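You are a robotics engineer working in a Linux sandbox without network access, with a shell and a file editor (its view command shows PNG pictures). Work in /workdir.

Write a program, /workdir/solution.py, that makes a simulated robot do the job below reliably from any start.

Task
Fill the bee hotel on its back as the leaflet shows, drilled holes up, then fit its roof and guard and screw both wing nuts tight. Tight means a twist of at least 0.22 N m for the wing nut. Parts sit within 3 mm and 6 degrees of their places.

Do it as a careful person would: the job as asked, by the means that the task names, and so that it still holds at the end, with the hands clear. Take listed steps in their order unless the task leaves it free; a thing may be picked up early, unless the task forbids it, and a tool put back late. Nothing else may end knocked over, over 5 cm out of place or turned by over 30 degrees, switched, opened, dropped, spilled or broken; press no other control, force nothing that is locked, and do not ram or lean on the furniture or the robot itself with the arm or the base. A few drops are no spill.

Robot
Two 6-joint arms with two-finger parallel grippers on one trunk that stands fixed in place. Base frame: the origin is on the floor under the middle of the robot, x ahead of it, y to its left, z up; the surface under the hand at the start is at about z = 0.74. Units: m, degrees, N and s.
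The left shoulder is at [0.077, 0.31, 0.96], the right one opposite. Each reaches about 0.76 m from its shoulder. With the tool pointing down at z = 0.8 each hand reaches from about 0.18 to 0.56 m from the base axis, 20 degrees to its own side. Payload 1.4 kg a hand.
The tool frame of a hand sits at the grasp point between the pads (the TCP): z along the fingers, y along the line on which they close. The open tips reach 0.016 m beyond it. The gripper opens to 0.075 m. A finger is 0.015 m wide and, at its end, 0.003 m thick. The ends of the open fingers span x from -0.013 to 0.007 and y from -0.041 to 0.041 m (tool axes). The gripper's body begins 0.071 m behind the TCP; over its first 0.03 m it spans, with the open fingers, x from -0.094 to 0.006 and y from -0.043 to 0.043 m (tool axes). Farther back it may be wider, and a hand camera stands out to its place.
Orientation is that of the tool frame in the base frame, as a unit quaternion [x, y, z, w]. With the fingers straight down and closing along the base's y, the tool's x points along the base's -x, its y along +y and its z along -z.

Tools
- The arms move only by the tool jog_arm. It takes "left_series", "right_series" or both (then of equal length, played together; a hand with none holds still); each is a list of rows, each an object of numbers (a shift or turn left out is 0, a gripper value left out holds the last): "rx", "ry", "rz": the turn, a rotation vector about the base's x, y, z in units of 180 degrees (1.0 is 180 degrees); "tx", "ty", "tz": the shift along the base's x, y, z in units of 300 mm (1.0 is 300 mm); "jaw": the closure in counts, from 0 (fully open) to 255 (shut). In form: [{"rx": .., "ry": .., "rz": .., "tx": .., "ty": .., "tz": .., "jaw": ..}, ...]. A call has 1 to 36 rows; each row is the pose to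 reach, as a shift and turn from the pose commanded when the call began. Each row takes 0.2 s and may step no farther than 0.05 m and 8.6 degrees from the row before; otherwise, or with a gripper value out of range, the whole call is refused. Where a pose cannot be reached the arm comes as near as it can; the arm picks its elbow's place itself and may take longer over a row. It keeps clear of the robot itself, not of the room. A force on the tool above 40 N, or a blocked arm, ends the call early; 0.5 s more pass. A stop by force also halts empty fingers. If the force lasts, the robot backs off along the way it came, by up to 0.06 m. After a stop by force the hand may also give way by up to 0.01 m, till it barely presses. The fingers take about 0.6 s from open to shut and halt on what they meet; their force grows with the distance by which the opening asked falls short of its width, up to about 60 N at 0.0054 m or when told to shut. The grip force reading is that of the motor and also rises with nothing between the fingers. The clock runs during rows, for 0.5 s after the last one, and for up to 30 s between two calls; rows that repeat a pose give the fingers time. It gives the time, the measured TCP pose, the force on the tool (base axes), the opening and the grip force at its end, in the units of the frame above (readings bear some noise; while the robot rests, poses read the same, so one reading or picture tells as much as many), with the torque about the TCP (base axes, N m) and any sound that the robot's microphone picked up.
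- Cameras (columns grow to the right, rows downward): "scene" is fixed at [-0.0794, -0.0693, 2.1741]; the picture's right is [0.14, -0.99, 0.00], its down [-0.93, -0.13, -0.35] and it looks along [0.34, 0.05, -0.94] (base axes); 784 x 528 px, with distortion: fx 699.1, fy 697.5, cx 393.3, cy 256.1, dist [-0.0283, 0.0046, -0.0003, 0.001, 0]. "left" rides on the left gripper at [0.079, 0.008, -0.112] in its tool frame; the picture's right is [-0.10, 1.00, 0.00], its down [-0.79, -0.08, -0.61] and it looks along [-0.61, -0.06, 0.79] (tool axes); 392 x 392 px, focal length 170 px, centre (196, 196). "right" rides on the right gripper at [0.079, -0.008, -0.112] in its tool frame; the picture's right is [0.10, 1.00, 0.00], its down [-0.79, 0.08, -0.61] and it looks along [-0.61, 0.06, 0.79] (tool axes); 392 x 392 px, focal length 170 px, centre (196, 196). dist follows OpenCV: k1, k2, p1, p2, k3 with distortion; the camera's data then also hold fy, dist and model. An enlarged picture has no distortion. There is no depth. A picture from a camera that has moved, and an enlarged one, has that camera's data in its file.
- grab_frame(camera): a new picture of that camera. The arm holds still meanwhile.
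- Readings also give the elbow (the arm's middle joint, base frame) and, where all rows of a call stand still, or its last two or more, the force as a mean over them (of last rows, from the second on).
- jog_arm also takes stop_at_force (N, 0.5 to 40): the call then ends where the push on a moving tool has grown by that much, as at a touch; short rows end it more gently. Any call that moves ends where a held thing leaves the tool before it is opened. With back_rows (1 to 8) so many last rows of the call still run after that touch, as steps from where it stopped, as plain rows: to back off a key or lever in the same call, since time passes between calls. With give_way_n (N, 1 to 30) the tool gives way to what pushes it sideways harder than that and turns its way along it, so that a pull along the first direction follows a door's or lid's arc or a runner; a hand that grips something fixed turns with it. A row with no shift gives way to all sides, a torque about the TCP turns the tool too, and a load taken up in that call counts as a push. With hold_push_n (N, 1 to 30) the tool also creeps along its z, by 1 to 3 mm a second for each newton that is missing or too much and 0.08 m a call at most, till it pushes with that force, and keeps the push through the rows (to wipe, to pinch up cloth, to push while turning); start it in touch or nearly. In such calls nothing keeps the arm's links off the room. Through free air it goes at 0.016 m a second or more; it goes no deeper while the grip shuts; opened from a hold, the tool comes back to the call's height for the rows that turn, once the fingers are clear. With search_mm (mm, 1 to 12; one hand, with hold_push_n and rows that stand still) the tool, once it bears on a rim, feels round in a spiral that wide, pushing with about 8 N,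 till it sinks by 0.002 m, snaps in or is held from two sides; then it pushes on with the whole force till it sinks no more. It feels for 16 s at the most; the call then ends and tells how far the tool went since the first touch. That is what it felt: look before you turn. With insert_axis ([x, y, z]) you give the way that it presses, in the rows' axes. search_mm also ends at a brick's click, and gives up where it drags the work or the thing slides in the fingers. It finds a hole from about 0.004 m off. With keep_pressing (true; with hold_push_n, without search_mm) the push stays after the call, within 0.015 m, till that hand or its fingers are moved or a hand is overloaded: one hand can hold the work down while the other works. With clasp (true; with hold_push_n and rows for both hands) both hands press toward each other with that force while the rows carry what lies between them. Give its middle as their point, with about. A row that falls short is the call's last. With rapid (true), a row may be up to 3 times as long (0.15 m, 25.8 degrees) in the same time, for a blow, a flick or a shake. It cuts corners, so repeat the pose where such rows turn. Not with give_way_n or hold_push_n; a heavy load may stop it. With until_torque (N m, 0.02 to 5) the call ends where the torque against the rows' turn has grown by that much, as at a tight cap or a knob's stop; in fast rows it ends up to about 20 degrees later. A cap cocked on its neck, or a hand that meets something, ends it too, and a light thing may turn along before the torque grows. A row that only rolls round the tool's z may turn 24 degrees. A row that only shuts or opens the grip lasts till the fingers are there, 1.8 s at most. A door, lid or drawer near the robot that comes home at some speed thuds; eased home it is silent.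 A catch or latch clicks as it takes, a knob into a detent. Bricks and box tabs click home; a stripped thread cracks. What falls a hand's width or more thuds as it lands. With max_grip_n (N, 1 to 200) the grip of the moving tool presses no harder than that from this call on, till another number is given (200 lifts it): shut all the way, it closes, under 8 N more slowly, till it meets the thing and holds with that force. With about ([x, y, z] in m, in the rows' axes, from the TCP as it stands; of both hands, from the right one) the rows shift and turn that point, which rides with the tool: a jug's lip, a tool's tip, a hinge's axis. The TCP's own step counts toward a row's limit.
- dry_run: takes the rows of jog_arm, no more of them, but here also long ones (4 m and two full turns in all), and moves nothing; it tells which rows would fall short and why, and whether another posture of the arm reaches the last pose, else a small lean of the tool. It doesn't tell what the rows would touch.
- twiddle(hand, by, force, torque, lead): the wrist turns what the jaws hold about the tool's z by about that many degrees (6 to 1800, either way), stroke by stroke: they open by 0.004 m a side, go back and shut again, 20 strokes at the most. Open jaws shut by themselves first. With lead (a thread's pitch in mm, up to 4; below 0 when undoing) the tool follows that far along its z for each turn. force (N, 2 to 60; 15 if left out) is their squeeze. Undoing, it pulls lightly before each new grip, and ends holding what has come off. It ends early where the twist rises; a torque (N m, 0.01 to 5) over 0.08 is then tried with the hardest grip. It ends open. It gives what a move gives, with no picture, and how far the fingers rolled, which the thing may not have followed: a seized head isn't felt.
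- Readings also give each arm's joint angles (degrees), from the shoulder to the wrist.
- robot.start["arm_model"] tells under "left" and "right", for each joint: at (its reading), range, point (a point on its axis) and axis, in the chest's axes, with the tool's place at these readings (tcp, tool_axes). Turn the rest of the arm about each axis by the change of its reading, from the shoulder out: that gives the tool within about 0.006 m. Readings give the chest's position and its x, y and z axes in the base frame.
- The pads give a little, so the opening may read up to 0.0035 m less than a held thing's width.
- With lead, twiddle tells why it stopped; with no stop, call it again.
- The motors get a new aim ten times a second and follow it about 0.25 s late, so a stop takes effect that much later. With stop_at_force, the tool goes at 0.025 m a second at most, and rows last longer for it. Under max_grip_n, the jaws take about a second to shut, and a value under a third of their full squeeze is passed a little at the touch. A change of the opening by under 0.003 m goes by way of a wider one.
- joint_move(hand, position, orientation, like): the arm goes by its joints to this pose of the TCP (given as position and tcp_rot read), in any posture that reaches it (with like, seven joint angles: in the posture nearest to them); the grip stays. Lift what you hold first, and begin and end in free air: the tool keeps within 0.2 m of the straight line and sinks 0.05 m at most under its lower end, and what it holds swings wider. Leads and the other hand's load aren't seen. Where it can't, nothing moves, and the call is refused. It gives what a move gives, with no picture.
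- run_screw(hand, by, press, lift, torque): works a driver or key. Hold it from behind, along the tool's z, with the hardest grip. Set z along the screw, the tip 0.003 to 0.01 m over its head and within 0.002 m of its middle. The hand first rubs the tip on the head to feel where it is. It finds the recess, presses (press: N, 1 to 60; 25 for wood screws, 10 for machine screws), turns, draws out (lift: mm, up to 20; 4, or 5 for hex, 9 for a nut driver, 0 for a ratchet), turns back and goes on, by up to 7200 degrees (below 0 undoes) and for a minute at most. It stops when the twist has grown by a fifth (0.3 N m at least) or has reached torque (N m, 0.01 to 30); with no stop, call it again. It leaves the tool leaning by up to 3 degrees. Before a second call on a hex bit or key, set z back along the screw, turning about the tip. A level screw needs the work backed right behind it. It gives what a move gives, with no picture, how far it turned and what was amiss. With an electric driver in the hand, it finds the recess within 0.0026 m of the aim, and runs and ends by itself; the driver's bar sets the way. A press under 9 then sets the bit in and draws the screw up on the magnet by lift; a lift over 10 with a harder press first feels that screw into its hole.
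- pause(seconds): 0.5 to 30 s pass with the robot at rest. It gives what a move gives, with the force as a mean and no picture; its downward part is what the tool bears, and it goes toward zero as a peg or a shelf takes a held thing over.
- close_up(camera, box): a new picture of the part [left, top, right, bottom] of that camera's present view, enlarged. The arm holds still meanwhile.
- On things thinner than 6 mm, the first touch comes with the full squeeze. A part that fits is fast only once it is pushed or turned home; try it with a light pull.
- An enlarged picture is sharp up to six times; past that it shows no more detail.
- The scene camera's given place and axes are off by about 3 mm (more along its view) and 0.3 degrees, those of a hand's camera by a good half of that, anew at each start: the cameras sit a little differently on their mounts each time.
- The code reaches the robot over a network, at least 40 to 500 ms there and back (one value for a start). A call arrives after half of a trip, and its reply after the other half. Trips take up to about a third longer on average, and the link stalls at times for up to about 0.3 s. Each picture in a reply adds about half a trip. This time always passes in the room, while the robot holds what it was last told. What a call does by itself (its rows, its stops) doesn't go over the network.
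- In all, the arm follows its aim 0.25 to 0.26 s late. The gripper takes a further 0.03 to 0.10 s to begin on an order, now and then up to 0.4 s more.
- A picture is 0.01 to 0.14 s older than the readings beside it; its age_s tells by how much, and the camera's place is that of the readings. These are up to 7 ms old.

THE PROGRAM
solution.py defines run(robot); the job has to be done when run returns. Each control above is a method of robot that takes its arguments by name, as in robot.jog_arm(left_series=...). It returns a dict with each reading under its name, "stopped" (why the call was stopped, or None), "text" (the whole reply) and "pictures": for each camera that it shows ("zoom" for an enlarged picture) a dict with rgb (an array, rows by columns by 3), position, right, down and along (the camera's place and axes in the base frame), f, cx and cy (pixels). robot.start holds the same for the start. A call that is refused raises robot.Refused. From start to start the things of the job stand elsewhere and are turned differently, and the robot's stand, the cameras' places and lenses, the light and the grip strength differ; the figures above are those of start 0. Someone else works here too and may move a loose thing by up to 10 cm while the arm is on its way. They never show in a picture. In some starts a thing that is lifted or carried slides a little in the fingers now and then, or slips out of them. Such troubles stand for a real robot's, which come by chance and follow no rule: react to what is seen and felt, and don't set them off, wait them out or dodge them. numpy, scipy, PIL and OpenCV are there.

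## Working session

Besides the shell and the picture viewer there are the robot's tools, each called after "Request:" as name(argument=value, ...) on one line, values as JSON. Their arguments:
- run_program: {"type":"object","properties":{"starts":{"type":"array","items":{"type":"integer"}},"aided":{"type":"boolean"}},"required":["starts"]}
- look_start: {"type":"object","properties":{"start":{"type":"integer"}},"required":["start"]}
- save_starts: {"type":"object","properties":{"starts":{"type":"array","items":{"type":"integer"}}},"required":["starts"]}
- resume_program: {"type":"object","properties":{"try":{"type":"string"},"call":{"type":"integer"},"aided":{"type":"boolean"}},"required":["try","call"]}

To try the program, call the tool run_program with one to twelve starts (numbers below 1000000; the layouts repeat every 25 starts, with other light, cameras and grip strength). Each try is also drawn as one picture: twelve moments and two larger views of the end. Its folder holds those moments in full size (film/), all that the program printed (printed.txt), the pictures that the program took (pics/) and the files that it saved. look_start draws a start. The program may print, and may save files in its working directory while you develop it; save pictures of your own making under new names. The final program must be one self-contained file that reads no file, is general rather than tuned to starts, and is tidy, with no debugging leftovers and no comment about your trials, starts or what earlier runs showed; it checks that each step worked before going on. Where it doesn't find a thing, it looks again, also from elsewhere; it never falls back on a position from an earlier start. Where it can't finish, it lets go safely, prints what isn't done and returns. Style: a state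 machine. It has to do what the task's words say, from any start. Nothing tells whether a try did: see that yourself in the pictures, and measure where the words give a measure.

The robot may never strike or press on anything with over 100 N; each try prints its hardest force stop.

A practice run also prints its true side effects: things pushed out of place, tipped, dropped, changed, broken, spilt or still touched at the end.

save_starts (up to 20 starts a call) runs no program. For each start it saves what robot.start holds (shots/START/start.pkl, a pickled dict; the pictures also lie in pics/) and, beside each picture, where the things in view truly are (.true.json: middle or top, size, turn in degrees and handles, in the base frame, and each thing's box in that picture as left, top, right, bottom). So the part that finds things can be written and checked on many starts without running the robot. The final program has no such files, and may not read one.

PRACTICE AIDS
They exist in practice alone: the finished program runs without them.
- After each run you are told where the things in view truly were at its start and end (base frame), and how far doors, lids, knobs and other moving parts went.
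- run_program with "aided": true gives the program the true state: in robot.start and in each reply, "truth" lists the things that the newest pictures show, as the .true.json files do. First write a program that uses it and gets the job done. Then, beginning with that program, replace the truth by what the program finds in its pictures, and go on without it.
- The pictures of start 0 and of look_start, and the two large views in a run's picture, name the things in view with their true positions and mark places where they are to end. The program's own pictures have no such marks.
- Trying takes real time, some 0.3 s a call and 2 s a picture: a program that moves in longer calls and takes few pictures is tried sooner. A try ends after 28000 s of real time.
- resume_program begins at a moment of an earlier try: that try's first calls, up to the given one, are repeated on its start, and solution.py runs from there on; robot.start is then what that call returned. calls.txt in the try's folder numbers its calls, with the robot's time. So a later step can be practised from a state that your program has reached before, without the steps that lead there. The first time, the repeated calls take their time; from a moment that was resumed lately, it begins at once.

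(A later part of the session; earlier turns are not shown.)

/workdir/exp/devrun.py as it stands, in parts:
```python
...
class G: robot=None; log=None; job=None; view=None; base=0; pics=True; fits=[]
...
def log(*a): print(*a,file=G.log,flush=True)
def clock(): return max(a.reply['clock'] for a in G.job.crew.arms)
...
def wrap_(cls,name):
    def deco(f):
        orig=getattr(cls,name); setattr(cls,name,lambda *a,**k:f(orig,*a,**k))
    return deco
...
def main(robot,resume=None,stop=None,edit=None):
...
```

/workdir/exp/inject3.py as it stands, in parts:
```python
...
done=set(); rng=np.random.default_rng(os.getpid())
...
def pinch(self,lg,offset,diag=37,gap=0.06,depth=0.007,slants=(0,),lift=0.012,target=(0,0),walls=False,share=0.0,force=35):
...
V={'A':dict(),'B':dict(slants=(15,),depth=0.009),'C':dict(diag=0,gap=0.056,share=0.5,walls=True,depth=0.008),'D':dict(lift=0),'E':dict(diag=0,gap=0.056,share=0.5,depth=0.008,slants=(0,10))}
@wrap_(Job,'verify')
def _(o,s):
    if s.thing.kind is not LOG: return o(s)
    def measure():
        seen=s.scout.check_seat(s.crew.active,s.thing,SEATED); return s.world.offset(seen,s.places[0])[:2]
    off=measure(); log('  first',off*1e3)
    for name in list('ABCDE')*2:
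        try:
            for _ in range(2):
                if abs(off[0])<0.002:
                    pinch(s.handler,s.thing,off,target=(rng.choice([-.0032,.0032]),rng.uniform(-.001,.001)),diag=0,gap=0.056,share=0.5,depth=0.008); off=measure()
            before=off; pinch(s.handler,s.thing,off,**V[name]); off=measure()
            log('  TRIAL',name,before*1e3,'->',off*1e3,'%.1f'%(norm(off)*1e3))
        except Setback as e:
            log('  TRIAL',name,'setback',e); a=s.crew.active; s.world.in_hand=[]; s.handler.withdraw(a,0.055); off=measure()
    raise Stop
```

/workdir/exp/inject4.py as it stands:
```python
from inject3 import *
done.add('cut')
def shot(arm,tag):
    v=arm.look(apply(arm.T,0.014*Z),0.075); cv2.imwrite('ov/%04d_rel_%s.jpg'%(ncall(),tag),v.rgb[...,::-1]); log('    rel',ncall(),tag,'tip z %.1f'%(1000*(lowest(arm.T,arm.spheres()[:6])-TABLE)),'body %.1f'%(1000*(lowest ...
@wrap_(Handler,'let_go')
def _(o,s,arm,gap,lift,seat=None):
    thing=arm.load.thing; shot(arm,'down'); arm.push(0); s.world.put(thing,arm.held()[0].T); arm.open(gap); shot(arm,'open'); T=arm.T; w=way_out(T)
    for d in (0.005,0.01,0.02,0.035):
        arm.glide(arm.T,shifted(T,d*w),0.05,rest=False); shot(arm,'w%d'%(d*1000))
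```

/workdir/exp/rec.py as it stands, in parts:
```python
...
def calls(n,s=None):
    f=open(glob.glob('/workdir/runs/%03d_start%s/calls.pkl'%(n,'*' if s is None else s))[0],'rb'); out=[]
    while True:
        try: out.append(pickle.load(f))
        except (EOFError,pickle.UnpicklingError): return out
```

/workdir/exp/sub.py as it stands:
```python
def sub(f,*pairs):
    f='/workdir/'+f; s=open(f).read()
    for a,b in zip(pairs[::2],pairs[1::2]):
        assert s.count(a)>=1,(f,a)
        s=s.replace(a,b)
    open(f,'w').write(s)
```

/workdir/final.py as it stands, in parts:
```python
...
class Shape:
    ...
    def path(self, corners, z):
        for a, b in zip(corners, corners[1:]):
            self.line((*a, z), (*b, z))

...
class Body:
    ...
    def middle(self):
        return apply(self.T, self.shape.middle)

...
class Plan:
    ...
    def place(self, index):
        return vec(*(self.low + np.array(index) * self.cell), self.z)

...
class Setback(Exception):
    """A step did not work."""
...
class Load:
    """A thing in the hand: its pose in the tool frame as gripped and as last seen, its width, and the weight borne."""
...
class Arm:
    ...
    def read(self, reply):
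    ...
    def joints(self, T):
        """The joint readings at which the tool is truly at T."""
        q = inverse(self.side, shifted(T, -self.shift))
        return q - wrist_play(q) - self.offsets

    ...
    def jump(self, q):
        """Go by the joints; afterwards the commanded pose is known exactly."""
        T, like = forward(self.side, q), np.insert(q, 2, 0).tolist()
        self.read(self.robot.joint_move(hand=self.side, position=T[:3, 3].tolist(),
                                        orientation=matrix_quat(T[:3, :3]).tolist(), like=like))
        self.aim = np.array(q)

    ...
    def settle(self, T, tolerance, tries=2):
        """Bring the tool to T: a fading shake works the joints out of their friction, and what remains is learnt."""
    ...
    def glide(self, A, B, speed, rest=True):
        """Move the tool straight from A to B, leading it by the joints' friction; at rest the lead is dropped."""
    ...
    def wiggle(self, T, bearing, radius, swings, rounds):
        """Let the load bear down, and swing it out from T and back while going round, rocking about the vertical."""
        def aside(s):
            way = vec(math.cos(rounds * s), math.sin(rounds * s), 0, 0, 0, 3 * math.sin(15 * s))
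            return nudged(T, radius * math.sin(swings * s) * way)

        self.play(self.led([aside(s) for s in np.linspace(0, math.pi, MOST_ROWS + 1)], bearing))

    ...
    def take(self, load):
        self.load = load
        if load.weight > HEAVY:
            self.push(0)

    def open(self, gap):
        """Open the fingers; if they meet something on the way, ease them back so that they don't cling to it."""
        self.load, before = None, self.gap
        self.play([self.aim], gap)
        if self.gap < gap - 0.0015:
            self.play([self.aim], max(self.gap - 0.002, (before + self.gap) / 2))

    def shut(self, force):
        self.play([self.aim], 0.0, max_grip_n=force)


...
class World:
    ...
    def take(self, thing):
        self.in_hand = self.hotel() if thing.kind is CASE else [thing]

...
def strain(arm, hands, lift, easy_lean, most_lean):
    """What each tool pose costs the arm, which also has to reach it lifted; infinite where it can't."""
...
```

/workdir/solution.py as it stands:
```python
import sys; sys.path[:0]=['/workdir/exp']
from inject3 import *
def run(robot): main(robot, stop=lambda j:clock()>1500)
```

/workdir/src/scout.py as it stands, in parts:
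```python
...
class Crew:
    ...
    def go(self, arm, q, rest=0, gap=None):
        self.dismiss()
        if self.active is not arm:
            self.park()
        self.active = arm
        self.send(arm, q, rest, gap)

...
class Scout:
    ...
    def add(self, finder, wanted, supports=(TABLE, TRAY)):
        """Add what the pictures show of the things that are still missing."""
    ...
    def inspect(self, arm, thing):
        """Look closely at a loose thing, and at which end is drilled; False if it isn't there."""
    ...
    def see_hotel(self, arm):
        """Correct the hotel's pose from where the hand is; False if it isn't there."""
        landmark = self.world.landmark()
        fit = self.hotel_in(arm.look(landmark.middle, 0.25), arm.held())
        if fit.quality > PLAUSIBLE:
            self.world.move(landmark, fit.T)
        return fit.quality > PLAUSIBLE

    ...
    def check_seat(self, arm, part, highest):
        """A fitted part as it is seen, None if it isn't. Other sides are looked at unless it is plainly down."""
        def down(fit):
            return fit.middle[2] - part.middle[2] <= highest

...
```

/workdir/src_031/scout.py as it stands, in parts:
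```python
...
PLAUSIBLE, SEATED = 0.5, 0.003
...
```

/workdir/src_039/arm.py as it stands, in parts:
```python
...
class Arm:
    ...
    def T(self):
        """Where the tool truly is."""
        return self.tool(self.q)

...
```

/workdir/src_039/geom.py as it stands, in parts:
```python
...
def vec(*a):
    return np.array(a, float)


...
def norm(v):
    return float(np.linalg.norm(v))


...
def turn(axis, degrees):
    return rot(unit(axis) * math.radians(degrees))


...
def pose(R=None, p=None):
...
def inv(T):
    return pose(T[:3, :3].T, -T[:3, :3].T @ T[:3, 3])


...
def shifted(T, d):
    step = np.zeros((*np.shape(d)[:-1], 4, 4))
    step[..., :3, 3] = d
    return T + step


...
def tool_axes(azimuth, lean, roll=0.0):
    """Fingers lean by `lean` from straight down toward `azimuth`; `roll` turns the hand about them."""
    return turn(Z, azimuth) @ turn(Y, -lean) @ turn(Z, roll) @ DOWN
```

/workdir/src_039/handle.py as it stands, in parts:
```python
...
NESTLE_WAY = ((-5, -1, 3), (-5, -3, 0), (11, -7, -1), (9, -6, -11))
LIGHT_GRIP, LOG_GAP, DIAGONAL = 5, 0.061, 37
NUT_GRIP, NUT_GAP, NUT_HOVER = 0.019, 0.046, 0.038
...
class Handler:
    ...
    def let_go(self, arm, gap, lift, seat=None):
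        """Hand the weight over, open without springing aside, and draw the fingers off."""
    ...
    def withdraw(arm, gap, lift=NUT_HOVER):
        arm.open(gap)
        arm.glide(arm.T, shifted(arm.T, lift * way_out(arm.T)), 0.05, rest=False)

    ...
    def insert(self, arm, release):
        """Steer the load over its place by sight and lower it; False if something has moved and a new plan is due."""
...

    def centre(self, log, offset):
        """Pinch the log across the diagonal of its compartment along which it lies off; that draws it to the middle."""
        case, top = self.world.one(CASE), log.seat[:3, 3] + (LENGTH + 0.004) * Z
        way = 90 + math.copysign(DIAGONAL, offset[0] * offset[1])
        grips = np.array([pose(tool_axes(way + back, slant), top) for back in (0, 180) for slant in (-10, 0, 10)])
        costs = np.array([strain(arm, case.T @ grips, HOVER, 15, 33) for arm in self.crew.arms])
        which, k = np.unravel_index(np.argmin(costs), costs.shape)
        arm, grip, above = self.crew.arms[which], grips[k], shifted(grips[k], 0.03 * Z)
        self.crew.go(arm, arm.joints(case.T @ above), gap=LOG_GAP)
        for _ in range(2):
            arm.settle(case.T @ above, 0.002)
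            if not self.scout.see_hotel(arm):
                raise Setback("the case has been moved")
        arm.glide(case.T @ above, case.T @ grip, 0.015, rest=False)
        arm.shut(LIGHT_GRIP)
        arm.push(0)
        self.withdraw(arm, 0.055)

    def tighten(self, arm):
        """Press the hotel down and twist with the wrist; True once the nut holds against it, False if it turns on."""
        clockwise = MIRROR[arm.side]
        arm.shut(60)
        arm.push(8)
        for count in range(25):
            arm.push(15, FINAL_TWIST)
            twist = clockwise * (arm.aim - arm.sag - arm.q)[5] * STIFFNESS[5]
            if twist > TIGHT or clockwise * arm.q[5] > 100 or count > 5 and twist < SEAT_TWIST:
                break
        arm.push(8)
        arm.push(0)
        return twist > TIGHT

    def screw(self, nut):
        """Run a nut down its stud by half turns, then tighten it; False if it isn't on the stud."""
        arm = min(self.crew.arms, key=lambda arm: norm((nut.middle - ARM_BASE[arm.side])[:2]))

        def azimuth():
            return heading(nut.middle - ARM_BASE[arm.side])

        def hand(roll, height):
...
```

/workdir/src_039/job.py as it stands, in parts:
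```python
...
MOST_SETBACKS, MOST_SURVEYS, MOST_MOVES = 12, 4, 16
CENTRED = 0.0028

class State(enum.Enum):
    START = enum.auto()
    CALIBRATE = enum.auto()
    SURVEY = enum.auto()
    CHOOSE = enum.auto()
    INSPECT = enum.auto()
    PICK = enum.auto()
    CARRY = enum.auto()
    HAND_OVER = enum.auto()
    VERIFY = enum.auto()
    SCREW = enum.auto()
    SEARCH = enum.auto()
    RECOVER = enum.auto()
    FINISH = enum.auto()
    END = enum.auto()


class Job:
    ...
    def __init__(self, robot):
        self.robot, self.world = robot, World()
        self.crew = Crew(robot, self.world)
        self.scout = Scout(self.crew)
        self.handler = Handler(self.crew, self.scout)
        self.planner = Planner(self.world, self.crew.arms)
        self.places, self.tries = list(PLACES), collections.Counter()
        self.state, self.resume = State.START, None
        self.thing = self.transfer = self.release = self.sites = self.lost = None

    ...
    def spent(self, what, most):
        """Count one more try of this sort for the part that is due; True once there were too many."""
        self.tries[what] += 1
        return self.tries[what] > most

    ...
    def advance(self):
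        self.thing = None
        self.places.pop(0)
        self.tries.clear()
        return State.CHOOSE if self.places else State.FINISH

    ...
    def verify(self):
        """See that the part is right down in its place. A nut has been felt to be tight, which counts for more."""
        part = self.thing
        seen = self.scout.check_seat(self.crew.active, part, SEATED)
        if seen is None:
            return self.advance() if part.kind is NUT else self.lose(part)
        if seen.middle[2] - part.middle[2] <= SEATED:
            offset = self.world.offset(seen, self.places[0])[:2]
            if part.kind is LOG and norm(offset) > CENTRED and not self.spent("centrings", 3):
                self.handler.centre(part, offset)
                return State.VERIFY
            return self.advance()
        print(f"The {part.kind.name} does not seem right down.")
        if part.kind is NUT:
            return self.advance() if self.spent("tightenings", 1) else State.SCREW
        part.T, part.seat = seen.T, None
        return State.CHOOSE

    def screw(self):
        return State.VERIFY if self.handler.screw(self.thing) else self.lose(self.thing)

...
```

```bash
cd /workdir; cp -r src src_040; python - <<'EOF'
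import sys; sys.path.insert(0,'exp')
from sub import sub
s=open('src/handle.py').read()
a=s.index('    def centre(self, log, offset):'); b=s.index('    def tighten(self, arm):')
new='''    def centre(self, log, offset):
        """Pinch the log's top across a diagonal of its compartment, lift it a little and set it down in the middle.

        The diagonal is the one along which the log lies off, unless that leaves a finger no room."""
        case, offset = self.world.one(CASE), vec(*offset, 0)
        slope = math.copysign(DIAGONAL, offset[0] * offset[1])
        if abs(offset @ turn(Z, slope) @ X) > LOG_ROOM + 0.001:
            slope = -slope
        line, top = turn(Z, slope) @ X, log.seat[:3, 3] + (LENGTH + 0.009) * Z
        along, aside = offset @ line, offset - offset @ line * line
        aside *= 0.003 / max(norm(aside), 0.003)
        grips = np.array([pose(tool_axes(slope + back, 0), top) for back in (90, 270)])
        costs = np.array([strain(arm, case.T @ grips, HOVER, 15, 33) for arm in self.crew.arms])
        if not np.isfinite(costs).any():
            return
        which, k = np.unravel_index(np.argmin(costs), costs.shape)
        arm, grip = self.crew.arms[which], grips[k]

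        def hand(shift, height):
            return case.T @ shifted(grip, shift + height * Z)

        entry = np.clip(along - np.clip(along, -LOG_ROOM, LOG_ROOM), -0.0015, 0.0015) * line
        self.crew.go(arm, arm.joints(hand(entry, 0.025)), gap=LOG_GAP)
        for _ in range(2):
            arm.settle(hand(entry, 0.025), 0.002)
            if not self.scout.see_hotel(arm):
                raise Setback("the case has been moved")
        arm.glide(hand(entry, 0.025), hand(entry, -0.002), 0.015, rest=False)
        if (arm.T - hand(entry, 0))[2, 3] < 0.005:
            arm.shut(LOG.squeeze)
        if abs(arm.gap - LOG_WIDTH) > 0.003:
            return self.withdraw(arm, LOG_GAP)
        self.world.take(log)
        arm.take(Load(log, inv(grip) @ shifted(log.seat, aside), LOG_WIDTH))
        arm.glide(arm.T, hand(-aside, 0.012), 0.015, rest=False)
        arm.glide(hand(-aside, 0.012), hand(-aside, -0.003), 0.015, rest=False)
        self.let_go(arm, 0.055, 0.035, log.seat)

'''
open('src/handle.py','w').write(s[:a]+new+s[b:])
sub('src/handle.py','LIGHT_GRIP, LOG_GAP, DIAGONAL = 5, 0.061, 37','LIGHT_GRIP, LOG_WIDTH, LOG_GAP, LOG_ROOM, DIAGONAL = 5, 0.05, 0.06, 0.0036, 37')
sub('src/job.py','CENTRED = 0.0028','CENTRED, IN_PLACE = 0.0023, 0.003',
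'''            offset = self.world.offset(seen, self.places[0])[:2]
            if part.kind is LOG and norm(offset) > CENTRED and not self.spent("centrings", 3):
                self.handler.centre(part, offset)
                return State.VERIFY
            return self.advance()
''','''            self.offset = self.world.offset(seen, self.places[0])[:2]
            return State.CENTRE if part.kind is LOG and norm(self.offset) > CENTRED else self.advance()
''',
'''    def screw(self):
''','''    def centre(self):
        """No peg or wall holds the log in its place, so it is set right where it stands off."""
        off = norm(self.offset) > IN_PLACE - 0.0003
        if self.spent("centrings", 5 if off else 3):
            if off:
                print(f"The {self.thing.kind.name} stays {1000 * norm(self.offset):.1f} mm off its place.")
            return self.advance()
        self.handler.centre(self.thing, self.offset)
        return State.VERIFY

    def screw(self):
''',
'''    VERIFY = enum.auto()
''','''    VERIFY = enum.auto()
    CENTRE = enum.auto()
''',
'self.thing = self.transfer = self.release = self.sites = self.lost = None','self.thing = self.transfer = self.release = self.sites = self.lost = self.offset = None')
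EOF
sed -n 120,200p exp/devrun.py; grep -n "^X, Y\|^X\b" src/geom.py
```

```text
_nestle=Handler.nestle
def nestle(arm,T,side):
    if G.line: G.trace.append('N%+d'%side)
    _nestle(arm,T,side)
    if G.line: G.trace.append('[%.0f]'%((arm.T-G.line[0](0))[2,3]*1000))
Handler.nestle=staticmethod(nestle)
@wrap_(Arm,'jump')
def _(o,s,q): T=s.T; o(s,q); log('    jump',ncall(),s.side,mm(difference(s.T,T)) if s.stops or ncall()>3 else '')
@wrap_(Handler,'tighten')
def _(o,s,arm):
    q=arm.q[5]; n=ncall(); G.tw=[]; r=o(s,arm); log('    tighten',n,r,'q6 %.0f -> %.0f'%(q,arm.q[5]),' '.join(G.tw)); G.tw=None; return r
G.tw=None
@wrap_(Arm,'push')
def _(o,s,f,t=0.0):
    o(s,f,t)
    if G.tw is not None and t: G.tw.append('%.2f'%(MIRROR[s.side]*(s.aim-s.sag-s.q)[5]*STIFFNESS[5]))
@wrap_(Arm,'read')
def _(o,s,r):
    o(s,r)
    if G.log and r is not G.robot.start:
        for l in r['text'].split('\n'):
            if any(w in l for w in ('sound','heard','stopped','out of reach')): log('      !',ncall(),l[:170])
@wrap_(Job,'setback')
def _(o,s,t): log('  SETBACK',ncall(),type(t).__name__,t); return o(s,t)
@wrap_(Finder,'sole')
def _(o,s,*a): hold_lock(s); return o(s,*a)
G.lock=None
def hold_lock(finder):
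    if not G.pics: return
    if len(finder.views)>9 and G.lock is None: G.lock=open('/tmp/lock%d'%(os.getpid()%2),'w'); fcntl.flock(G.lock,fcntl.LOCK_EX)
class Stop(Exception): pass
def load_state(name,n):
    return Up(open('/workdir/runs/%s/st/%04d.pkl'%(name,n),'rb')).load()
def upgrade(j):
    for a in j.crew.arms: a.__dict__.setdefault('stops',0); a.__dict__.setdefault('synced',0)
    j.crew.__dict__.setdefault('helper',None); j.planner.__dict__.setdefault('covered',None)
    if j.world.one(BENCH) and not j.world.one(COUNTER): j.world.things.append(Thing(COUNTER,levelled(j.world.one(BENCH).T,TABLE)))
def main(robot,resume=None,stop=None,edit=None):
    G.robot=Rec(robot); G.log=open('log.txt','w'); os.makedirs('ov',exist_ok=True); os.makedirs('st',exist_ok=True)
    if resume: G.job=load_state(*resume); G.base=resume[1]; upgrade(G.job)
    else: G.job=Job(G.robot)
    if edit: edit(G.job)
    last=[None]
    def enter(name):
        def f(o,s):
            if G.lock: G.lock.close(); G.lock=None
            if last[0]!=ncall(): last[0]=ncall(); Pk(open('st/%04d.pkl'%ncall(),'wb')).dump(s)
            if name!='choose' or True: log('%s %d t%.0f cpu%.0f #%d'%(name.upper(),ncall(),clock(),time.process_time(),len(PLACES)-len(s.places)))
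            if stop and stop(s) or os.path.exists('/workdir/STOP') or os.path.exists('STOP'): raise Stop
            return o(s)
        return f
    for st in State:
        if st is not State.END: wrap_(Job,st.name.lower())(enter(st.name.lower()))
    try: G.job.run()
    except Stop: print('stopped')
    except Exception: log(traceback.format_exc()); print(traceback.format_exc()[-500:])
5:X, Y, Z = np.eye(3)
```

```bash
cd /workdir; python - <<'EOF'
import sys; sys.path.insert(0,'exp')
from sub import sub
sub('src/handle.py','offset - offset @ line * line','offset - (offset @ line) * line')
s=open('exp/inject3.py').read()
a=s.index("@wrap_(Job,'verify')")
s=s[:a]+'''@wrap_(Job,'verify')
def _(o,s):
    if s.thing.kind is not LOG: return o(s)
    def measure():
        seen=s.scout.check_seat(s.crew.active,s.thing,SEATED); return s.world.offset(seen,s.places[0])[:2]
    off=measure(); log('  first',off*1e3)
    for name in range(9):
        try:
            for _ in range(2):
                if norm(off)<0.0023:
                    pinch(s.handler,s.thing,off,target=(rng.choice([-.0032,.0032]),rng.uniform(-.001,.001)),diag=0,gap=0.056,share=0.5,depth=0.008); off=measure()
            before=off; s.handler.centre(s.thing,off); off=measure()
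            log('  TRIAL',name,before*1e3,'->',off*1e3,'%.1f'%(norm(off)*1e3))
        except Setback as e:
            log('  TRIAL',name,'setback',e); a=s.crew.active; s.world.in_hand=[]; s.handler.withdraw(a,0.055); off=measure()
    raise Stop
@wrap_(Arm,'shut')
def _(o,s,f):
    z=s.T[2,3]; o(s,f)
    if G.job.thing is not None and G.job.thing.kind is LOG and G.job.thing.seat is not None: log('      shut z%.1f gap %.1f'%((z-G.job.thing.T[2,3]-LENGTH-0.009)*1e3,s.gap*1e3))
'''
open('exp/inject4.py','w').write(s)
open('solution.py','w').write("import sys; sys.path[:0]=['/workdir/exp']\nfrom inject4 import *\ndef run(robot): main(robot, stop=lambda j:clock()>1500)\n")
EOF
python -c "
import sys; sys.path[:0]=['/workdir/exp']
import inject4"; awk 'length>120' src/*.py
```

```text
(no output)
```

Request:
run_program(starts=[425,434,441,447])

```text
start 425: the program ran to its end; ended at 1211 s after 614 calls; force stops 0; side effects: none; picture: runs/041_start425/film.png
truly, at the start (base frame, m): hotel case middle [0.501, -0.04, 0.787], turned 89.0 degrees; long divider middle [0.603, 0.289, 0.777], turned -90.0 degrees; short divider middle [0.548, 0.289, 0.777], turned -90.0 degrees; bamboo cane middle [0.505, 0.112, 0.777], turned 65.0 degrees; bamboo cane middle [0.37, 0.192, 0.777], turned 174.0 degrees; bamboo cane middle [0.409, 0.056, 0.748], turned -180.0 degrees; bamboo cane middle [0.383, 0.272, 0.777], turned 92.0 degrees; bamboo cane middle [0.311, 0.429, 0.769], turned 45.0 degrees; bamboo cane middle [0.412, 0.136, 0.777], turned 176.0 degrees; nesting tube middle [0.507, 0.26, 0.777], turned -23.0 degrees; nesting tube middle [0.336, 0.338, 0.777], turned 165.0 degrees; nesting tube middle [0.352, 0.491, 0.769], turned -104.0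 degrees; nesting tube middle [0.342, -0.076, 0.769], turned 135.0 degrees; drilled block middle [0.471, 0.166, 0.777], turned 64.0 degrees; drilled block middle [0.482, 0.467, 0.769], turned 15.0 degrees; birch log middle [0.724, 0.253, 0.769], turned 136.0 degrees
truly, at the end (base frame, m): hotel case middle [0.361, -0.08, 0.787], turned 180.0 degrees; long divider middle [0.36, -0.076, 0.781], turned 0.0 degrees; short divider middle [0.361, -0.076, 0.781], turned -90.0 degrees; bamboo cane middle [0.505, 0.112, 0.777], turned 65.0 degrees; bamboo cane middle [0.37, 0.192, 0.777], turned 174.0 degrees; bamboo cane middle [0.409, 0.056, 0.748], turned -180.0 degrees; bamboo cane middle [0.382, 0.272, 0.777], turned 93.0 degrees; bamboo cane middle [0.311, 0.429, 0.769], turned 45.0 degrees; bamboo cane middle [0.412, 0.136, 0.777], turned 176.0 degrees; nesting tube middle [0.506, 0.26, 0.777], turned -23.0 degrees; nesting tube middle [0.335, 0.338, 0.777], turned 166.0 degrees; nesting tube middle [0.352, 0.491, 0.769], turned -104.0 degrees; nesting tube middle [0.346, -0.572, 0.769], turned 90.0 degrees; drilled block middle [0.471, 0.166, 0.777], turned 64.0 degrees; drilled block middle [0.482, 0.467, 0.769], turned 15.0 degrees; birch log middle [0.398, -0.108, 0.781], turned 102.0 degrees
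stopped

start 434: the program ran to its end; ended at 856 s after 530 calls; force stops 0; side effects: none; picture: runs/041_start434/film.png
truly, at the start (base frame, m): hotel case middle [0.447, -0.059, 0.787], turned 15.0 degrees; long divider middle [0.605, 0.29, 0.777], turned -90.0 degrees; short divider middle [0.55, 0.29, 0.777], turned -90.0 degrees; bamboo cane middle [0.281, 0.073, 0.769], turned -159.0 degrees; bamboo cane middle [0.283, 0.355, 0.769], turned -113.0 degrees; bamboo cane middle [0.581, -0.001, 0.769], turned -141.0 degrees; bamboo cane middle [0.507, 0.223, 0.777], turned 53.0 degrees; bamboo cane middle [0.316, -0.148, 0.769], turned -141.0 degrees; bamboo cane middle [0.623, -0.156, 0.769], turned -171.0 degrees; nesting tube middle [0.3, 0.401, 0.769], turned 129.0 degrees; nesting tube middle [0.384, 0.316, 0.777], turned -75.0 degrees; nesting tube middle [0.281, 0.259, 0.769], turned 144.0 degrees; nesting tube middle [0.313, 0.019, 0.769], turned -120.0 degrees; drilled block middle [0.37, 0.449, 0.769], turned 135.0 degrees; drilled block middle [0.726, 0.239, 0.769], turned 96.0 degrees; birch log middle [0.497, 0.079, 0.775], turned 97.0 degrees
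truly, at the end (base frame, m): hotel case middle [0.404, -0.043, 0.787], turned 90.0 degrees; long divider middle [0.409, -0.042, 0.781], turned -90.0 degrees; short divider middle [0.408, -0.043, 0.781], turned 0.0 degrees; bamboo cane middle [0.281, 0.073, 0.769], turned -159.0 degrees; bamboo cane middle [0.283, 0.355, 0.769], turned -113.0 degrees; bamboo cane middle [0.581, -0.001, 0.769], turned -141.0 degrees; bamboo cane middle [0.507, 0.224, 0.777], turned 53.0 degrees; bamboo cane middle [0.316, -0.148, 0.769], turned -141.0 degrees; bamboo cane middle [0.623, -0.156, 0.769], turned -171.0 degrees; nesting tube middle [0.3, 0.401, 0.769], turned 129.0 degrees; nesting tube middle [0.383, 0.317, 0.777], turned -75.0 degrees; nesting tube middle [0.281, 0.259, 0.769], turned 144.0 degrees; nesting tube middle [0.313, 0.019, 0.769], turned -120.0 degrees; drilled block middle [0.37, 0.449, 0.769], turned 135.0 degrees; drilled block middle [0.726, 0.239, 0.769], turned 96.0 degrees; birch log middle [0.379, -0.075, 0.781], turned 94.0 degrees
stopped

start 441: the program ran to its end; ended at 940 s after 544 calls; force stops 0; side effects: none; picture: runs/041_start441/film.png
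truly, at the start (base frame, m): hotel case middle [0.471, -0.151, 0.787], turned -117.0 degrees; long divider middle [0.555, 0.19, 0.777], turned -90.0 degrees; short divider middle [0.5, 0.19, 0.777], turned -90.0 degrees; bamboo cane middle [0.358, 0.367, 0.769], turned -43.0 degrees; bamboo cane middle [0.65, 0.149, 0.769], turned 6.0 degrees; bamboo cane middle [0.539, 0.025, 0.777], turned -170.0 degrees; bamboo cane middle [0.234, 0.262, 0.769], turned 105.0 degrees; bamboo cane middle [0.383, 0.108, 0.777], turned 68.0 degrees; bamboo cane middle [0.27, 0.029, 0.777], turned -124.0 degrees; nesting tube middle [0.406, 0.016, 0.777], turned -85.0 degrees; nesting tube middle [0.444, 0.165, 0.777], turned -93.0 degrees; nesting tube middle [0.454, 0.034, 0.777], turned -167.0 degrees; nesting tube middle [0.271, -0.088, 0.769], turned -168.0 degrees; drilled block middle [0.266, 0.347, 0.769], turned -92.0 degrees; drilled block middle [0.416, 0.319, 0.773], turned -34.0 degrees; birch log middle [0.603, 0.123, 0.774], turned 88.0 degrees
truly, at the end (base frame, m): hotel case middle [0.324, -0.101, 0.787], turned -180.0 degrees; long divider middle [0.323, -0.097, 0.781], turned 0.0 degrees; short divider middle [0.323, -0.096, 0.781], turned -90.0 degrees; bamboo cane middle [0.65, 0.149, 0.769], turned 6.0 degrees; bamboo cane middle [0.539, 0.025, 0.777], turned -170.0 degrees; bamboo cane middle [0.383, 0.108, 0.777], turned 68.0 degrees; bamboo cane middle [0.27, 0.029, 0.777], turned -124.0 degrees; nesting tube middle [0.406, 0.016, 0.777], turned -85.0 degrees; nesting tube middle [0.444, 0.165, 0.777], turned -93.0 degrees; nesting tube middle [0.454, 0.034, 0.777], turned -167.0 degrees; nesting tube middle [0.37, -0.57, 0.777], turned 147.0 degrees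; birch log middle [0.361, -0.128, 0.781], turned 12.0 degrees; gable roof middle [0.54, -0.45, 0.791], turned -90.0 degrees; mesh guard middle [0.37, -0.404, 0.768], turned 114.0 degrees; wing nut middle [0.345, -0.646, 0.75], turned -173.0 degrees; wing nut middle [0.287, -0.646, 0.75], turned -99.0 degrees
carry: the birch log did not go in
stopped

start 447: the program ran to its end; ended at 780 s after 438 calls; force stops 0; side effects: none; picture: runs/041_start447/film.png
truly, at the start (base frame, m): hotel case middle [0.444, -0.017, 0.787], turned 6.0 degrees; long divider middle [0.555, 0.34, 0.777], turned -90.0 degrees; short divider middle [0.5, 0.34, 0.777], turned -90.0 degrees; bamboo cane middle [0.414, 0.493, 0.769], turned -155.0 degrees; bamboo cane middle [0.55, 0.47, 0.748], turned -9.0 degrees; bamboo cane middle [0.463, 0.16, 0.777], turned 42.0 degrees; bamboo cane middle [0.288, -0.052, 0.769], turned 8.0 degrees; bamboo cane middle [0.352, 0.398, 0.777], turned 63.0 degrees; bamboo cane middle [0.276, -0.101, 0.769], turned -100.0 degrees; nesting tube middle [0.352, 0.513, 0.769], turned 73.0 degrees; nesting tube middle [0.359, 0.174, 0.777], turned -68.0 degrees; nesting tube middle [0.275, 0.03, 0.769], turned 2.0 degrees; nesting tube middle [0.559, 0.142, 0.777], turned -16.0 degrees; drilled block middle [0.62, 0.334, 0.769], turned -88.0 degrees; drilled block middle [0.24, 0.181, 0.773], turned -55.0 degrees; birch log middle [0.437, 0.255, 0.777], turned -90.0 degrees
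truly, at the end (base frame, m): hotel case middle [0.396, 0.02, 0.787], turned 90.0 degrees; long divider middle [0.4, 0.02, 0.781], turned -90.0 degrees; short divider middle [0.4, 0.02, 0.781], turned 180.0 degrees; bamboo cane middle [0.414, 0.493, 0.769], turned -155.0 degrees; bamboo cane middle [0.55, 0.47, 0.748], turned -9.0 degrees; bamboo cane middle [0.463, 0.16, 0.777], turned 42.0 degrees; bamboo cane middle [0.288, -0.052, 0.769], turned 8.0 degrees; bamboo cane middle [0.352, 0.398, 0.777], turned 63.0 degrees; bamboo cane middle [0.276, -0.101, 0.769], turned -100.0 degrees; nesting tube middle [0.352, 0.513, 0.769], turned 73.0 degrees; nesting tube middle [0.359, 0.174, 0.777], turned -68.0 degrees; nesting tube middle [0.275, 0.03, 0.769], turned 2.0 degrees; nesting tube middle [0.559, 0.142, 0.777], turned -16.0 degrees; drilled block middle [0.62, 0.334, 0.769], turned -88.0 degrees; drilled block middle [0.24, 0.181, 0.773], turned -55.0 degrees; birch log middle [0.368, -0.015, 0.781], turned -104.0 degrees
stopped
```

```bash
cd /workdir; for d in runs/041_*; do echo $d; grep -h "TRIAL\|first\|  shut z\|SETBACK\|^END" $d/log.txt | cut -c1-220 ; done
```

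```text
runs/041_start425
  first [-0.9 -0.4]
      shut z-4.5 gap 48.2
      shut z-4.3 gap 48.4
      shut z-0.2 gap 48.7
  TRIAL 0 [-1.7  0.7] -> [0.5 1.7] 1.8
      shut z5.7 gap 48.3
      shut z-2.1 gap 48.2
      shut z-0.2 gap 48.8
  TRIAL 1 [4.2 2.8] -> [0.6 1.2] 1.3
      shut z-3.0 gap 48.2
      shut z-1.3 gap 49.0
  TRIAL 2 [4.2 2.8] -> [2.2 1.3] 2.5
      shut z1.6 gap 48.5
  TRIAL 3 [2.2 1.3] -> [-1.   0.3] 1.0
      shut z-2.3 gap 48.3
      shut z2.5 gap 48.8
  TRIAL 4 [4.4 1.5] -> [ 0.4 -0.8] 0.9
      shut z-2.6 gap 48.3
      shut z-3.4 gap 48.6
      shut z2.0 gap 48.4
  TRIAL 5 [0.3 2.7] -> [0.7 2. ] 2.1
      shut z-3.4 gap 48.5
      shut z-0.8 gap 48.9
  TRIAL 6 [-1.7  2.8] -> [-1.  2.] 2.3
      shut z-2.8 gap 48.3
      shut z1.7 gap 48.7
  TRIAL 7 [1.5 2.4] -> [-0.6  0.8] 1.0
      shut z-3.1 gap 48.3
      shut z-4.1 gap 48.1
      shut z0.4 gap 48.7
  TRIAL 8 [-2.3  1.9] -> [-0.9  1.4] 1.6
END 614 t1210 cpu98 ['267144']
runs/041_start434
  first [0.6 0.7]
      shut z-2.4 gap 48.8
      shut z-2.8 gap 48.8
      shut z-1.3 gap 48.2
  TRIAL 0 [2.5 1.7] -> [0.9 1.6] 1.8
      shut z-3.7 gap 48.8
      shut z-0.6 gap 48.7
  TRIAL 1 [-1.2  2.3] -> [ 0.6 -1.3] 1.4
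      shut z-2.3 gap 49.0
      shut z-1.3 gap 48.8
      shut z-1.9 gap 48.4
  TRIAL 2 [3.3 0.9] -> [3.1 1. ] 3.2
      shut z-1.7 gap 48.3
  TRIAL 3 [3.1 1. ] -> [1.8 0.6] 1.9
      shut z-2.4 gap 48.9
      shut z-2.0 gap 48.8
      shut z-0.4 gap 48.6
  TRIAL 4 [-2.4  1.2] -> [ 0.6 -0.1] 0.6
      shut z-0.8 gap 48.9
      shut z-0.8 gap 48.6
  TRIAL 5 [ 2.6 -0.2] -> [1.5 1.8] 2.3
      shut z-1.6 gap 48.4
  TRIAL 6 [1.5 1.8] -> [2.1 0.3] 2.1
      shut z-2.0 gap 48.8
      shut z-0.6 gap 48.7
  TRIAL 7 [ 3.9 -0.4] -> [ 2.  -0.1] 2.0
      shut z-0.3 gap 48.6
      shut z-1.2 gap 48.4
  TRIAL 8 [4.1 2. ] -> [ 3.8 -0. ] 3.8
END 530 t856 cpu69 ['266852']
runs/041_start441
  SETBACK 265 Setback the birch log did not go in
  first [ 2.2 -1. ]
      shut z2.2 gap 49.0
  TRIAL 0 [ 2.2 -1. ] -> [-1.3 -1.8] 2.3
      shut z8.8 gap 0.2
  TRIAL 1 setback the birch log left the fingers
      shut z-2.7 gap 48.2
      shut z4.0 gap 48.9
  TRIAL 2 [-2.3 -0.9] -> [-1.  -0.4] 1.1
      shut z-2.7 gap 48.5
      shut z2.7 gap 49.1
  TRIAL 3 [-2.1 -1.1] -> [-1.9 -0.8] 2.1
      shut z-1.2 gap 48.3
      shut z3.8 gap 48.9
  TRIAL 4 [-2.8 -1.5] -> [-1.1 -1.4] 1.8
      shut z-2.8 gap 48.3
      shut z1.6 gap 48.9
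  TRIAL 5 [-2.3  0.5] -> [-1.3 -1.9] 2.3
      shut z-2.4 gap 48.4
      shut z2.1 gap 48.7
  TRIAL 6 [-2.3  1.7] -> [-1.1  0.4] 1.2
      shut z-2.5 gap 48.5
      shut z1.3 gap 48.8
  TRIAL 7 [-2.4  0.3] -> [-0.5  0.8] 1.0
      shut z-3.2 gap 48.4
      shut z3.7 gap 48.9
  TRIAL 8 [2.2 1.9] -> [-0.1 -0.2] 0.3
END 544 t940 cpu87 ['269244']
runs/041_start447
  first [-0.7 -1.2]
      shut z-2.6 gap 48.6
      shut z-1.2 gap 48.2
      shut z0.6 gap 48.3
  TRIAL 0 [-1.3 -1.1] -> [ 0.5 -0.9] 1.0
      shut z-2.1 gap 48.8
  TRIAL 1 [3.6 0.2] -> [ 4.  -0.2] 4.0
      shut z-1.2 gap 48.8
  TRIAL 2 [ 4.  -0.2] -> [ 1.  -0.1] 1.0
      shut z-1.4 gap 48.7
      shut z-2.6 gap 48.9
      shut z-0.8 gap 48.7
  TRIAL 3 [3.5 0.3] -> [2.3 0.6] 2.4
      shut z-1.5 gap 48.6
  TRIAL 4 [2.3 0.6] -> [0.6 2.3] 2.4
      shut z-1.5 gap 48.6
  TRIAL 5 [0.6 2.3] -> [1.8 2.5] 3.1
  TRIAL 6 [1.8 2.5] -> [2.  2.3] 3.1
  TRIAL 7 [2.  2.3] -> [1.8 2.5] 3.0
  TRIAL 8 [1.8 2.5] -> [1.8 2.5] 3.1
END 438 t780 cpu75 ['271512']
```

```bash
cd /workdir; grep -n -A30 "TRIAL 4" runs/041_start447/log.txt | cut -c1-200; tail -50 runs/041_start447/calls.txt | cut -c1-220; grep -B12 -A14 "SETBACK" runs/041_start441/log.txt | cut -c1-400
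```

```text
140:  TRIAL 4 [2.3 0.6] -> [0.6 2.3] 2.4
141-    centre 389 [0.6 2.3]
142-    hotel 392 q0.84 [ 1.3  1.8 -1.1  1.1 -0.4  0.1]
143-    hotel 394 q0.85 [-1.2 -1.5  0.6 -1.2  0.4 -0. ]
144-      shut z-1.5 gap 48.6
145-    centred 401
146-    hotel 403 q0.82 [-0.8  0.5  0.3  0.1  0.   0.1]
147-    part 404 q0.93 [-2.5  1.7  0.   0.   0.   0. ]
148-  TRIAL 5 [0.6 2.3] -> [1.8 2.5] 3.1
149-    centre 404 [1.8 2.5]
150-    hotel 407 q0.83 [ 1.2  1.6 -1.   1.1 -0.4  0.1]
151-    hotel 409 q0.81 [-0.4 -2.   0.8 -1.1  0.4 -0.2]
152-    centred 412
153-    hotel 414 q0.84 [ 0.6  0.6 -0.6  0.7 -0.2  0.1]
154-    part 415 q0.95 [-2.2  2.   0.   0.   0.   0. ]
155-  TRIAL 6 [1.8 2.5] -> [2.  2.3] 3.1
156-    centre 415 [2.  2.3]
157-    hotel 418 q0.83 [-0.9 -0.3  0.5 -0.7  0.2  0. ]
158-    hotel 421 q0.84 [ 1.9 -0.5 -0.4  0.7 -0.2 -0.1]
159-    centred 424
160-    hotel 426 q0.85 [-1.6  0.1  0.5 -0.7  0.3  0.1]
161-    part 427 q0.94 [-2.4  1.8  0.   0.   0.   0. ]
162-  TRIAL 7 [2.  2.3] -> [1.8 2.5] 3.0
163-    centre 427 [1.8 2.5]
164-    hotel 430 q0.83 [ 1.4  0.7 -0.9  0.9 -0.4 -0. ]
165-    hotel 432 q0.83 [-1.5 -0.6  0.9 -0.9  0.3 -0. ]
166-    centred 435
167-    hotel 437 q0.85 [-0.1 -0.2 -0.  -0.1  0.1  0.1]
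168-    part 438 q0.94 [-2.4  1.8  0.   0.   0.   0. ]
169-  TRIAL 8 [1.8 2.5] -> [1.8 2.5] 3.1
170-END 438 t780 cpu75 ['271512']
389 702.3 s close_up
390 703.8 s jog_arm
391 707.1 s jog_arm
392 707.3 s close_up
393 710.8 s jog_arm
394 711.0 s close_up
395 714.1 s jog_arm
396 715.5 s jog_arm
397 717.6 s jog_arm
398 719.7 s jog_arm
399 721.0 s jog_arm
400 722.1 s jog_arm
401 724.1 s jog_arm
402 725.4 s jog_arm
403 725.6 s close_up
404 726.3 s close_up
405 727.8 s jog_arm
406 731.2 s jog_arm
407 731.4 s close_up
408 734.9 s jog_arm
409 735.2 s close_up
410 738.5 s jog_arm
411 739.4 s jog_arm
412 741.3 s jog_arm
413 742.7 s jog_arm
414 742.9 s close_up
415 743.3 s close_up
416 744.8 s jog_arm
417 748.1 s jog_arm
418 748.3 s close_up
419 751.9 s jog_arm
420 755.2 s jog_arm
421 755.4 s close_up
422 758.5 s jog_arm
423 759.5 s jog_arm
424 761.4 s jog_arm
425 762.7 s jog_arm
426 762.9 s close_up
427 763.3 s close_up
428 764.8 s jog_arm
429 768.2 s jog_arm
430 768.4 s close_up
431 771.9 s jog_arm
432 772.1 s close_up
433 775.4 s jog_arm
434 776.4 s jog_arm
435 778.3 s jog_arm
436 779.6 s jog_arm
437 779.8 s close_up
438 780.3 s close_up
PICK 228 t392 cpu73 #18
    glance 231 q0.79 [-0.5 -2.3  1.1 -0.4 -0.1  2.3]
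    grasp 235 [ 0.6  2.1  0.8  0.1 -0.   0. ] gap 51.1 of 50.0 sag [-0.  -0.1  0.5 -0.3  0.1 -0. ]
CARRY 235 t406 cpu73 #18
    side q0.78 [-0.5  3.4  0.2  0.3 -0.   0.3] across 0.41
    hotel 237 q0.85 [ 1.4 -1.6 -2.1 -0.  -0.5  0. ] both q0.54 [ -8.5   0.6  -4.   -0.7 -11.9  -0.4] SLID foot [-4.7 -9.9 93.6]
CARRY 241 t422 cpu74 #18
    side q0.80 [-1.8  3.8 -0.1  0.5  0.1  0.1] across 0.40
    hotel 243 q0.80 [ 1.1 -0.2  0.3 -0.1 -0.1  0.2] both q0.59 [ 0.  -1.7  0.6  1.3  0.4  0.8] SLID foot [ 2.5 -1.7 78.9]
    hotel 249 q0.81 [-1.  -0.4  0.   0.  -0.  -0.2] load q0.74 [ 0.1  0.  -0.2 -0.   0.  -0. ]  foot [ 0.6 -1.8 67.6]
    hotel 252 q0.80 [ 0.3  0.3 -0.1 -0.1  0.   0.1] load q0.73 [ 0.1  0.1 -0.1 -0.   0.  -0. ]  foot [ 0.5 -0.5 71.8]
    lower 265 goal 19 STUCK (-0.2 -0.5 53) (1.7 1.8 50) w(-0.5 -2.9 51) (1.9 0.4 48) w(-0.7 -1.5 51) (1.5 0.2 48) w(-0.9 -3.3 49) (1.2 -0.1 48) w(-0.8 -3.0 49) (1.3 -0.2 48) (-1.0 0.2 71)
  SETBACK 265 Setback the birch log did not go in
RECOVER 265 t489 cpu76 #18
CARRY 267 t491 cpu76 #18
     load q0.66 [ 0.1 -0.1 -0.2 -0.   0.  -0. ]  
CHOOSE 274 t506 cpu76 #18
    plan l birch log (0.442 0.445 0.769) yaw 105 tilt 0 r0.41 lean 5 skew 0 gap 72 -> place lean 5 cost 3.5 0.1s
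INSPECT 274 t506 cpu76 #18
    again 278 q0.90 2 [  15.7  -21.6   -2.     1.2    0.9 -104.9]
    plan l birch log (0.458 0.424 0.767) yaw 0 tilt 1 r0.42 lean 4 skew 0 gap 72 -> place lean 5 cost 3.5 0.1s
PICK 278 t513 cpu77 #18
    glance 281 q0.83 [ 0.1 -1.   1.3 -0.7  0.3  0.1]
    grasp 284 [-0.3  0.5  0.2  0.3 -0.   0.1] gap 48.7 of 50.0 sag [-0.  -0.1 -0.1  0.   0.  -0. ]
CARRY 284 t524 cpu77 #18
    side q0.77 [-2.1  3.9 -1.5  0.5 -0.1  0.2] across 0.43
    hotel 286 q0.86 [ 1.5 -0.5  1.3 -0.   0.1 -0.1] both q0.82 [ 0.5 -1.  -0.3  0.3  0.2  0. ]  foot [-0.3 -0.9 88.6]
```

```bash
cd /workdir; ls runs/041_start447/ov | tail -12; python - <<'EOF'
import sys; sys.path[:0]=['exp','src']
from rec import calls
import inspect,rec
print(inspect.getsource(rec)[:1500])
EOF
```

```text
0407_hotel.jpg
0409_hotel.jpg
0414_hotel.jpg
0415_part.jpg
0418_hotel.jpg
0421_hotel.jpg
0426_hotel.jpg
0427_part.jpg
0430_hotel.jpg
0432_hotel.jpg
0437_hotel.jpg
0438_part.jpg
import sys; sys.path[:0]=['/workdir/src','/workdir/exp']
import pickle, time, glob
class Rec:
    def __init__(s,robot):
        s.robot=robot; s.start=robot.start; s.Refused=robot.Refused; s.f=open('calls.pkl','wb'); s.n=0; s.note('start',robot.start)
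    def note(s,tag,data=None):
        pickle.dump(('note',tag,data),s.f); s.f.flush()
    def __getattr__(s,name):
        fn=getattr(s.robot,name)
        def call(**kw):
            r=fn(**kw); s.n+=1; pickle.dump((name,kw,r),s.f); s.f.flush(); return r
        return call
def calls(n,s=None):
    f=open(glob.glob('/workdir/runs/%03d_start%s/calls.pkl'%(n,'*' if s is None else s))[0],'rb'); out=[]
    while True:
        try: out.append(pickle.load(f))
        except (EOFError,pickle.UnpicklingError): return out
```

```bash
cd /workdir; python - <<'EOF'
import cv2,numpy as np
ims=[cv2.resize(cv2.imread('runs/041_start447/ov/'+n),(480,480)) for n in ('0430_hotel.jpg','0432_hotel.jpg','0437_hotel.jpg','0438_part.jpg')]
cv2.imwrite('v/a.png',np.vstack([np.hstack(ims[:2]),np.hstack(ims[2:])]))
import sys; sys.path[:0]=['exp','src']
from rec import calls
c=[x for x in calls(41,447) if x[0]!='note']
for n in (393,395,396,408,410,411,412,420,422,431,433,434,435):
    name,kw,r=c[n-1]
    side='left' if 'left_series' in kw else 'right'
    print(n,name,side,np.round(r[side+'_position'],4),r[side+'_ft_force'],r[side+'_finger_gap'],r[side+'_joint angles'])
EOF
```

```text
393 jog_arm right [ 0.3687 -0.014   0.8475] [-1.3, 0.6, 0.4] 0.0594 [42.1, 47.3, 0.0, 68.0, 63.8, 89.8, 5.5]
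395 jog_arm right [ 0.3671 -0.0136  0.8212] [0.2, 0.3, 1.2] 0.0594 [42.5, 50.0, 0.0, 69.5, 60.8, 90.3, 6.2]
396 jog_arm right [ 0.3672 -0.0149  0.8203] [-3.4, -2.3, 2.0] 0.0486 [42.3, 50.1, 0.0, 69.6, 60.8, 90.2, 6.2]
408 jog_arm right [ 0.3673 -0.0134  0.8448] [0.0, -0.3, 0.3] 0.0597 [42.4, 47.3, 0.0, 68.7, 63.2, 89.9, 5.6]
410 jog_arm right [ 0.3669 -0.0136  0.8298] [0.9, 0.1, 4.9] 0.0597 [42.4, 49.2, 0.0, 68.9, 62.1, 90.1, 6.1]
411 jog_arm right [ 0.3669 -0.0136  0.8298] [1.0, 0.3, 5.1] 0.0597 [42.4, 49.2, 0.0, 68.9, 62.1, 90.0, 6.1]
412 jog_arm right [ 0.3673 -0.0143  0.8681] [-3.6, -2.8, -1.1] 0.0597 [42.3, 47.2, 0.0, 63.7, 69.4, 90.0, 5.9]
420 jog_arm right [ 0.3667 -0.0135  0.8484] [-1.1, -0.7, 0.2] 0.0597 [42.6, 48.4, 0.0, 66.1, 65.9, 90.3, 6.0]
422 jog_arm right [ 0.3668 -0.0136  0.8299] [2.3, 1.6, 6.5] 0.0597 [42.4, 48.6, 0.0, 69.9, 61.2, 90.0, 5.9]
431 jog_arm right [ 0.3679 -0.014   0.8466] [1.3, -0.2, 0.3] 0.0597 [42.2, 47.5, 0.0, 68.0, 63.9, 89.6, 5.4]
433 jog_arm right [ 0.3662 -0.0134  0.8299] [1.5, 0.5, 5.5] 0.0597 [42.5, 49.1, 0.0, 69.1, 61.9, 90.1, 5.9]
434 jog_arm right [ 0.3662 -0.0135  0.8299] [1.9, 0.3, 5.0] 0.0597 [42.5, 49.1, 0.0, 69.1, 61.9, 90.1, 5.9]
435 jog_arm right [ 0.3663 -0.015   0.8675] [-0.3, 0.7, -0.3] 0.0597 [42.3, 46.8, 0.0, 64.5, 68.8, 90.1, 6.0]
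```

View /workdir/v/a.png

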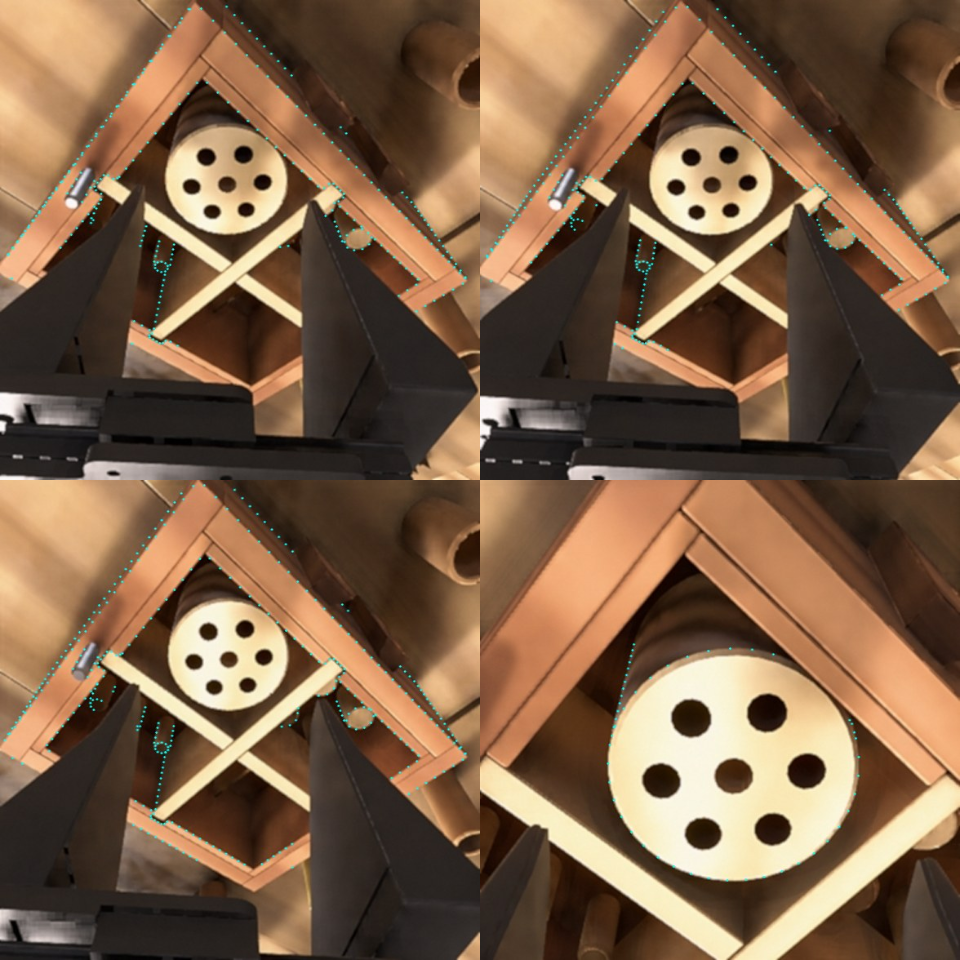

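```bash
cd /workdir; python - <<'EOF'
import sys; sys.path.insert(0,'exp')
from sub import sub
sub('src/handle.py','''        entry = np.clip(along''','''        def down():
            return (arm.T - hand(0, 0))[2, 3] < 0.005

        entry = np.clip(along''','''        if (arm.T - hand(entry, 0))[2, 3] < 0.005:
            arm.shut(LOG.squeeze)
''','''        if not down():
            arm.wiggle(hand(entry, 0.005), 0.0, 0.004, 1, 11)
            arm.glide(hand(entry, 0.005), hand(entry, -0.002), 0.015, rest=False)
        if down():
            arm.shut(LOG.squeeze)
''')
import glob,os
n=max(int(os.path.basename(f)[:4]) for f in glob.glob('runs/041_start447/st/*.pkl')); print(n)
open('solution.py','w').write('''import sys; sys.path[:0]=['/workdir/exp']
from inject4 import *
import inject4
@wrap_(Arm,'wiggle')
def _(o,s,*a):
    z=s.T[2,3]; o(s,*a); log('      shut z wiggle %%.1f'%%((s.T[2,3]-z)*1e3))
def edit(j):
    inject4.done.add('cut')
    for a in j.crew.arms: a.read(G.robot.start)
    a=j.crew.arms[1]; print(a.side); j.crew.active=a; a.jump(a.q.copy())
def run(robot): main(robot, resume=('041_start447',%d), edit=edit)
'''%n)
EOF
sed -i 's/for name in range(9)/for name in range(6)/' exp/inject4.py; grep -n "^VERIFY" runs/041_start447/log.txt; grep -n "class Crew" -A14 src/world.py; grep " plan [lr] birch" runs/041_start447/log.txt
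```

```text
236
32:VERIFY 169 t322 cpu64 #16
51:VERIFY 204 t387 cpu66 #17
68:VERIFY 236 t442 cpu68 #18
    plan l birch log (0.437 0.257 0.777) yaw 0 tilt 0 r0.38 lean 5 skew 0 gap 72 -> place lean 5 cost 1.9 0.2s
    plan l birch log (0.436 0.257 0.777) yaw -0 tilt 0 r0.38 lean 5 skew 0 gap 72 -> place lean 5 cost 1.9 0.2s
```

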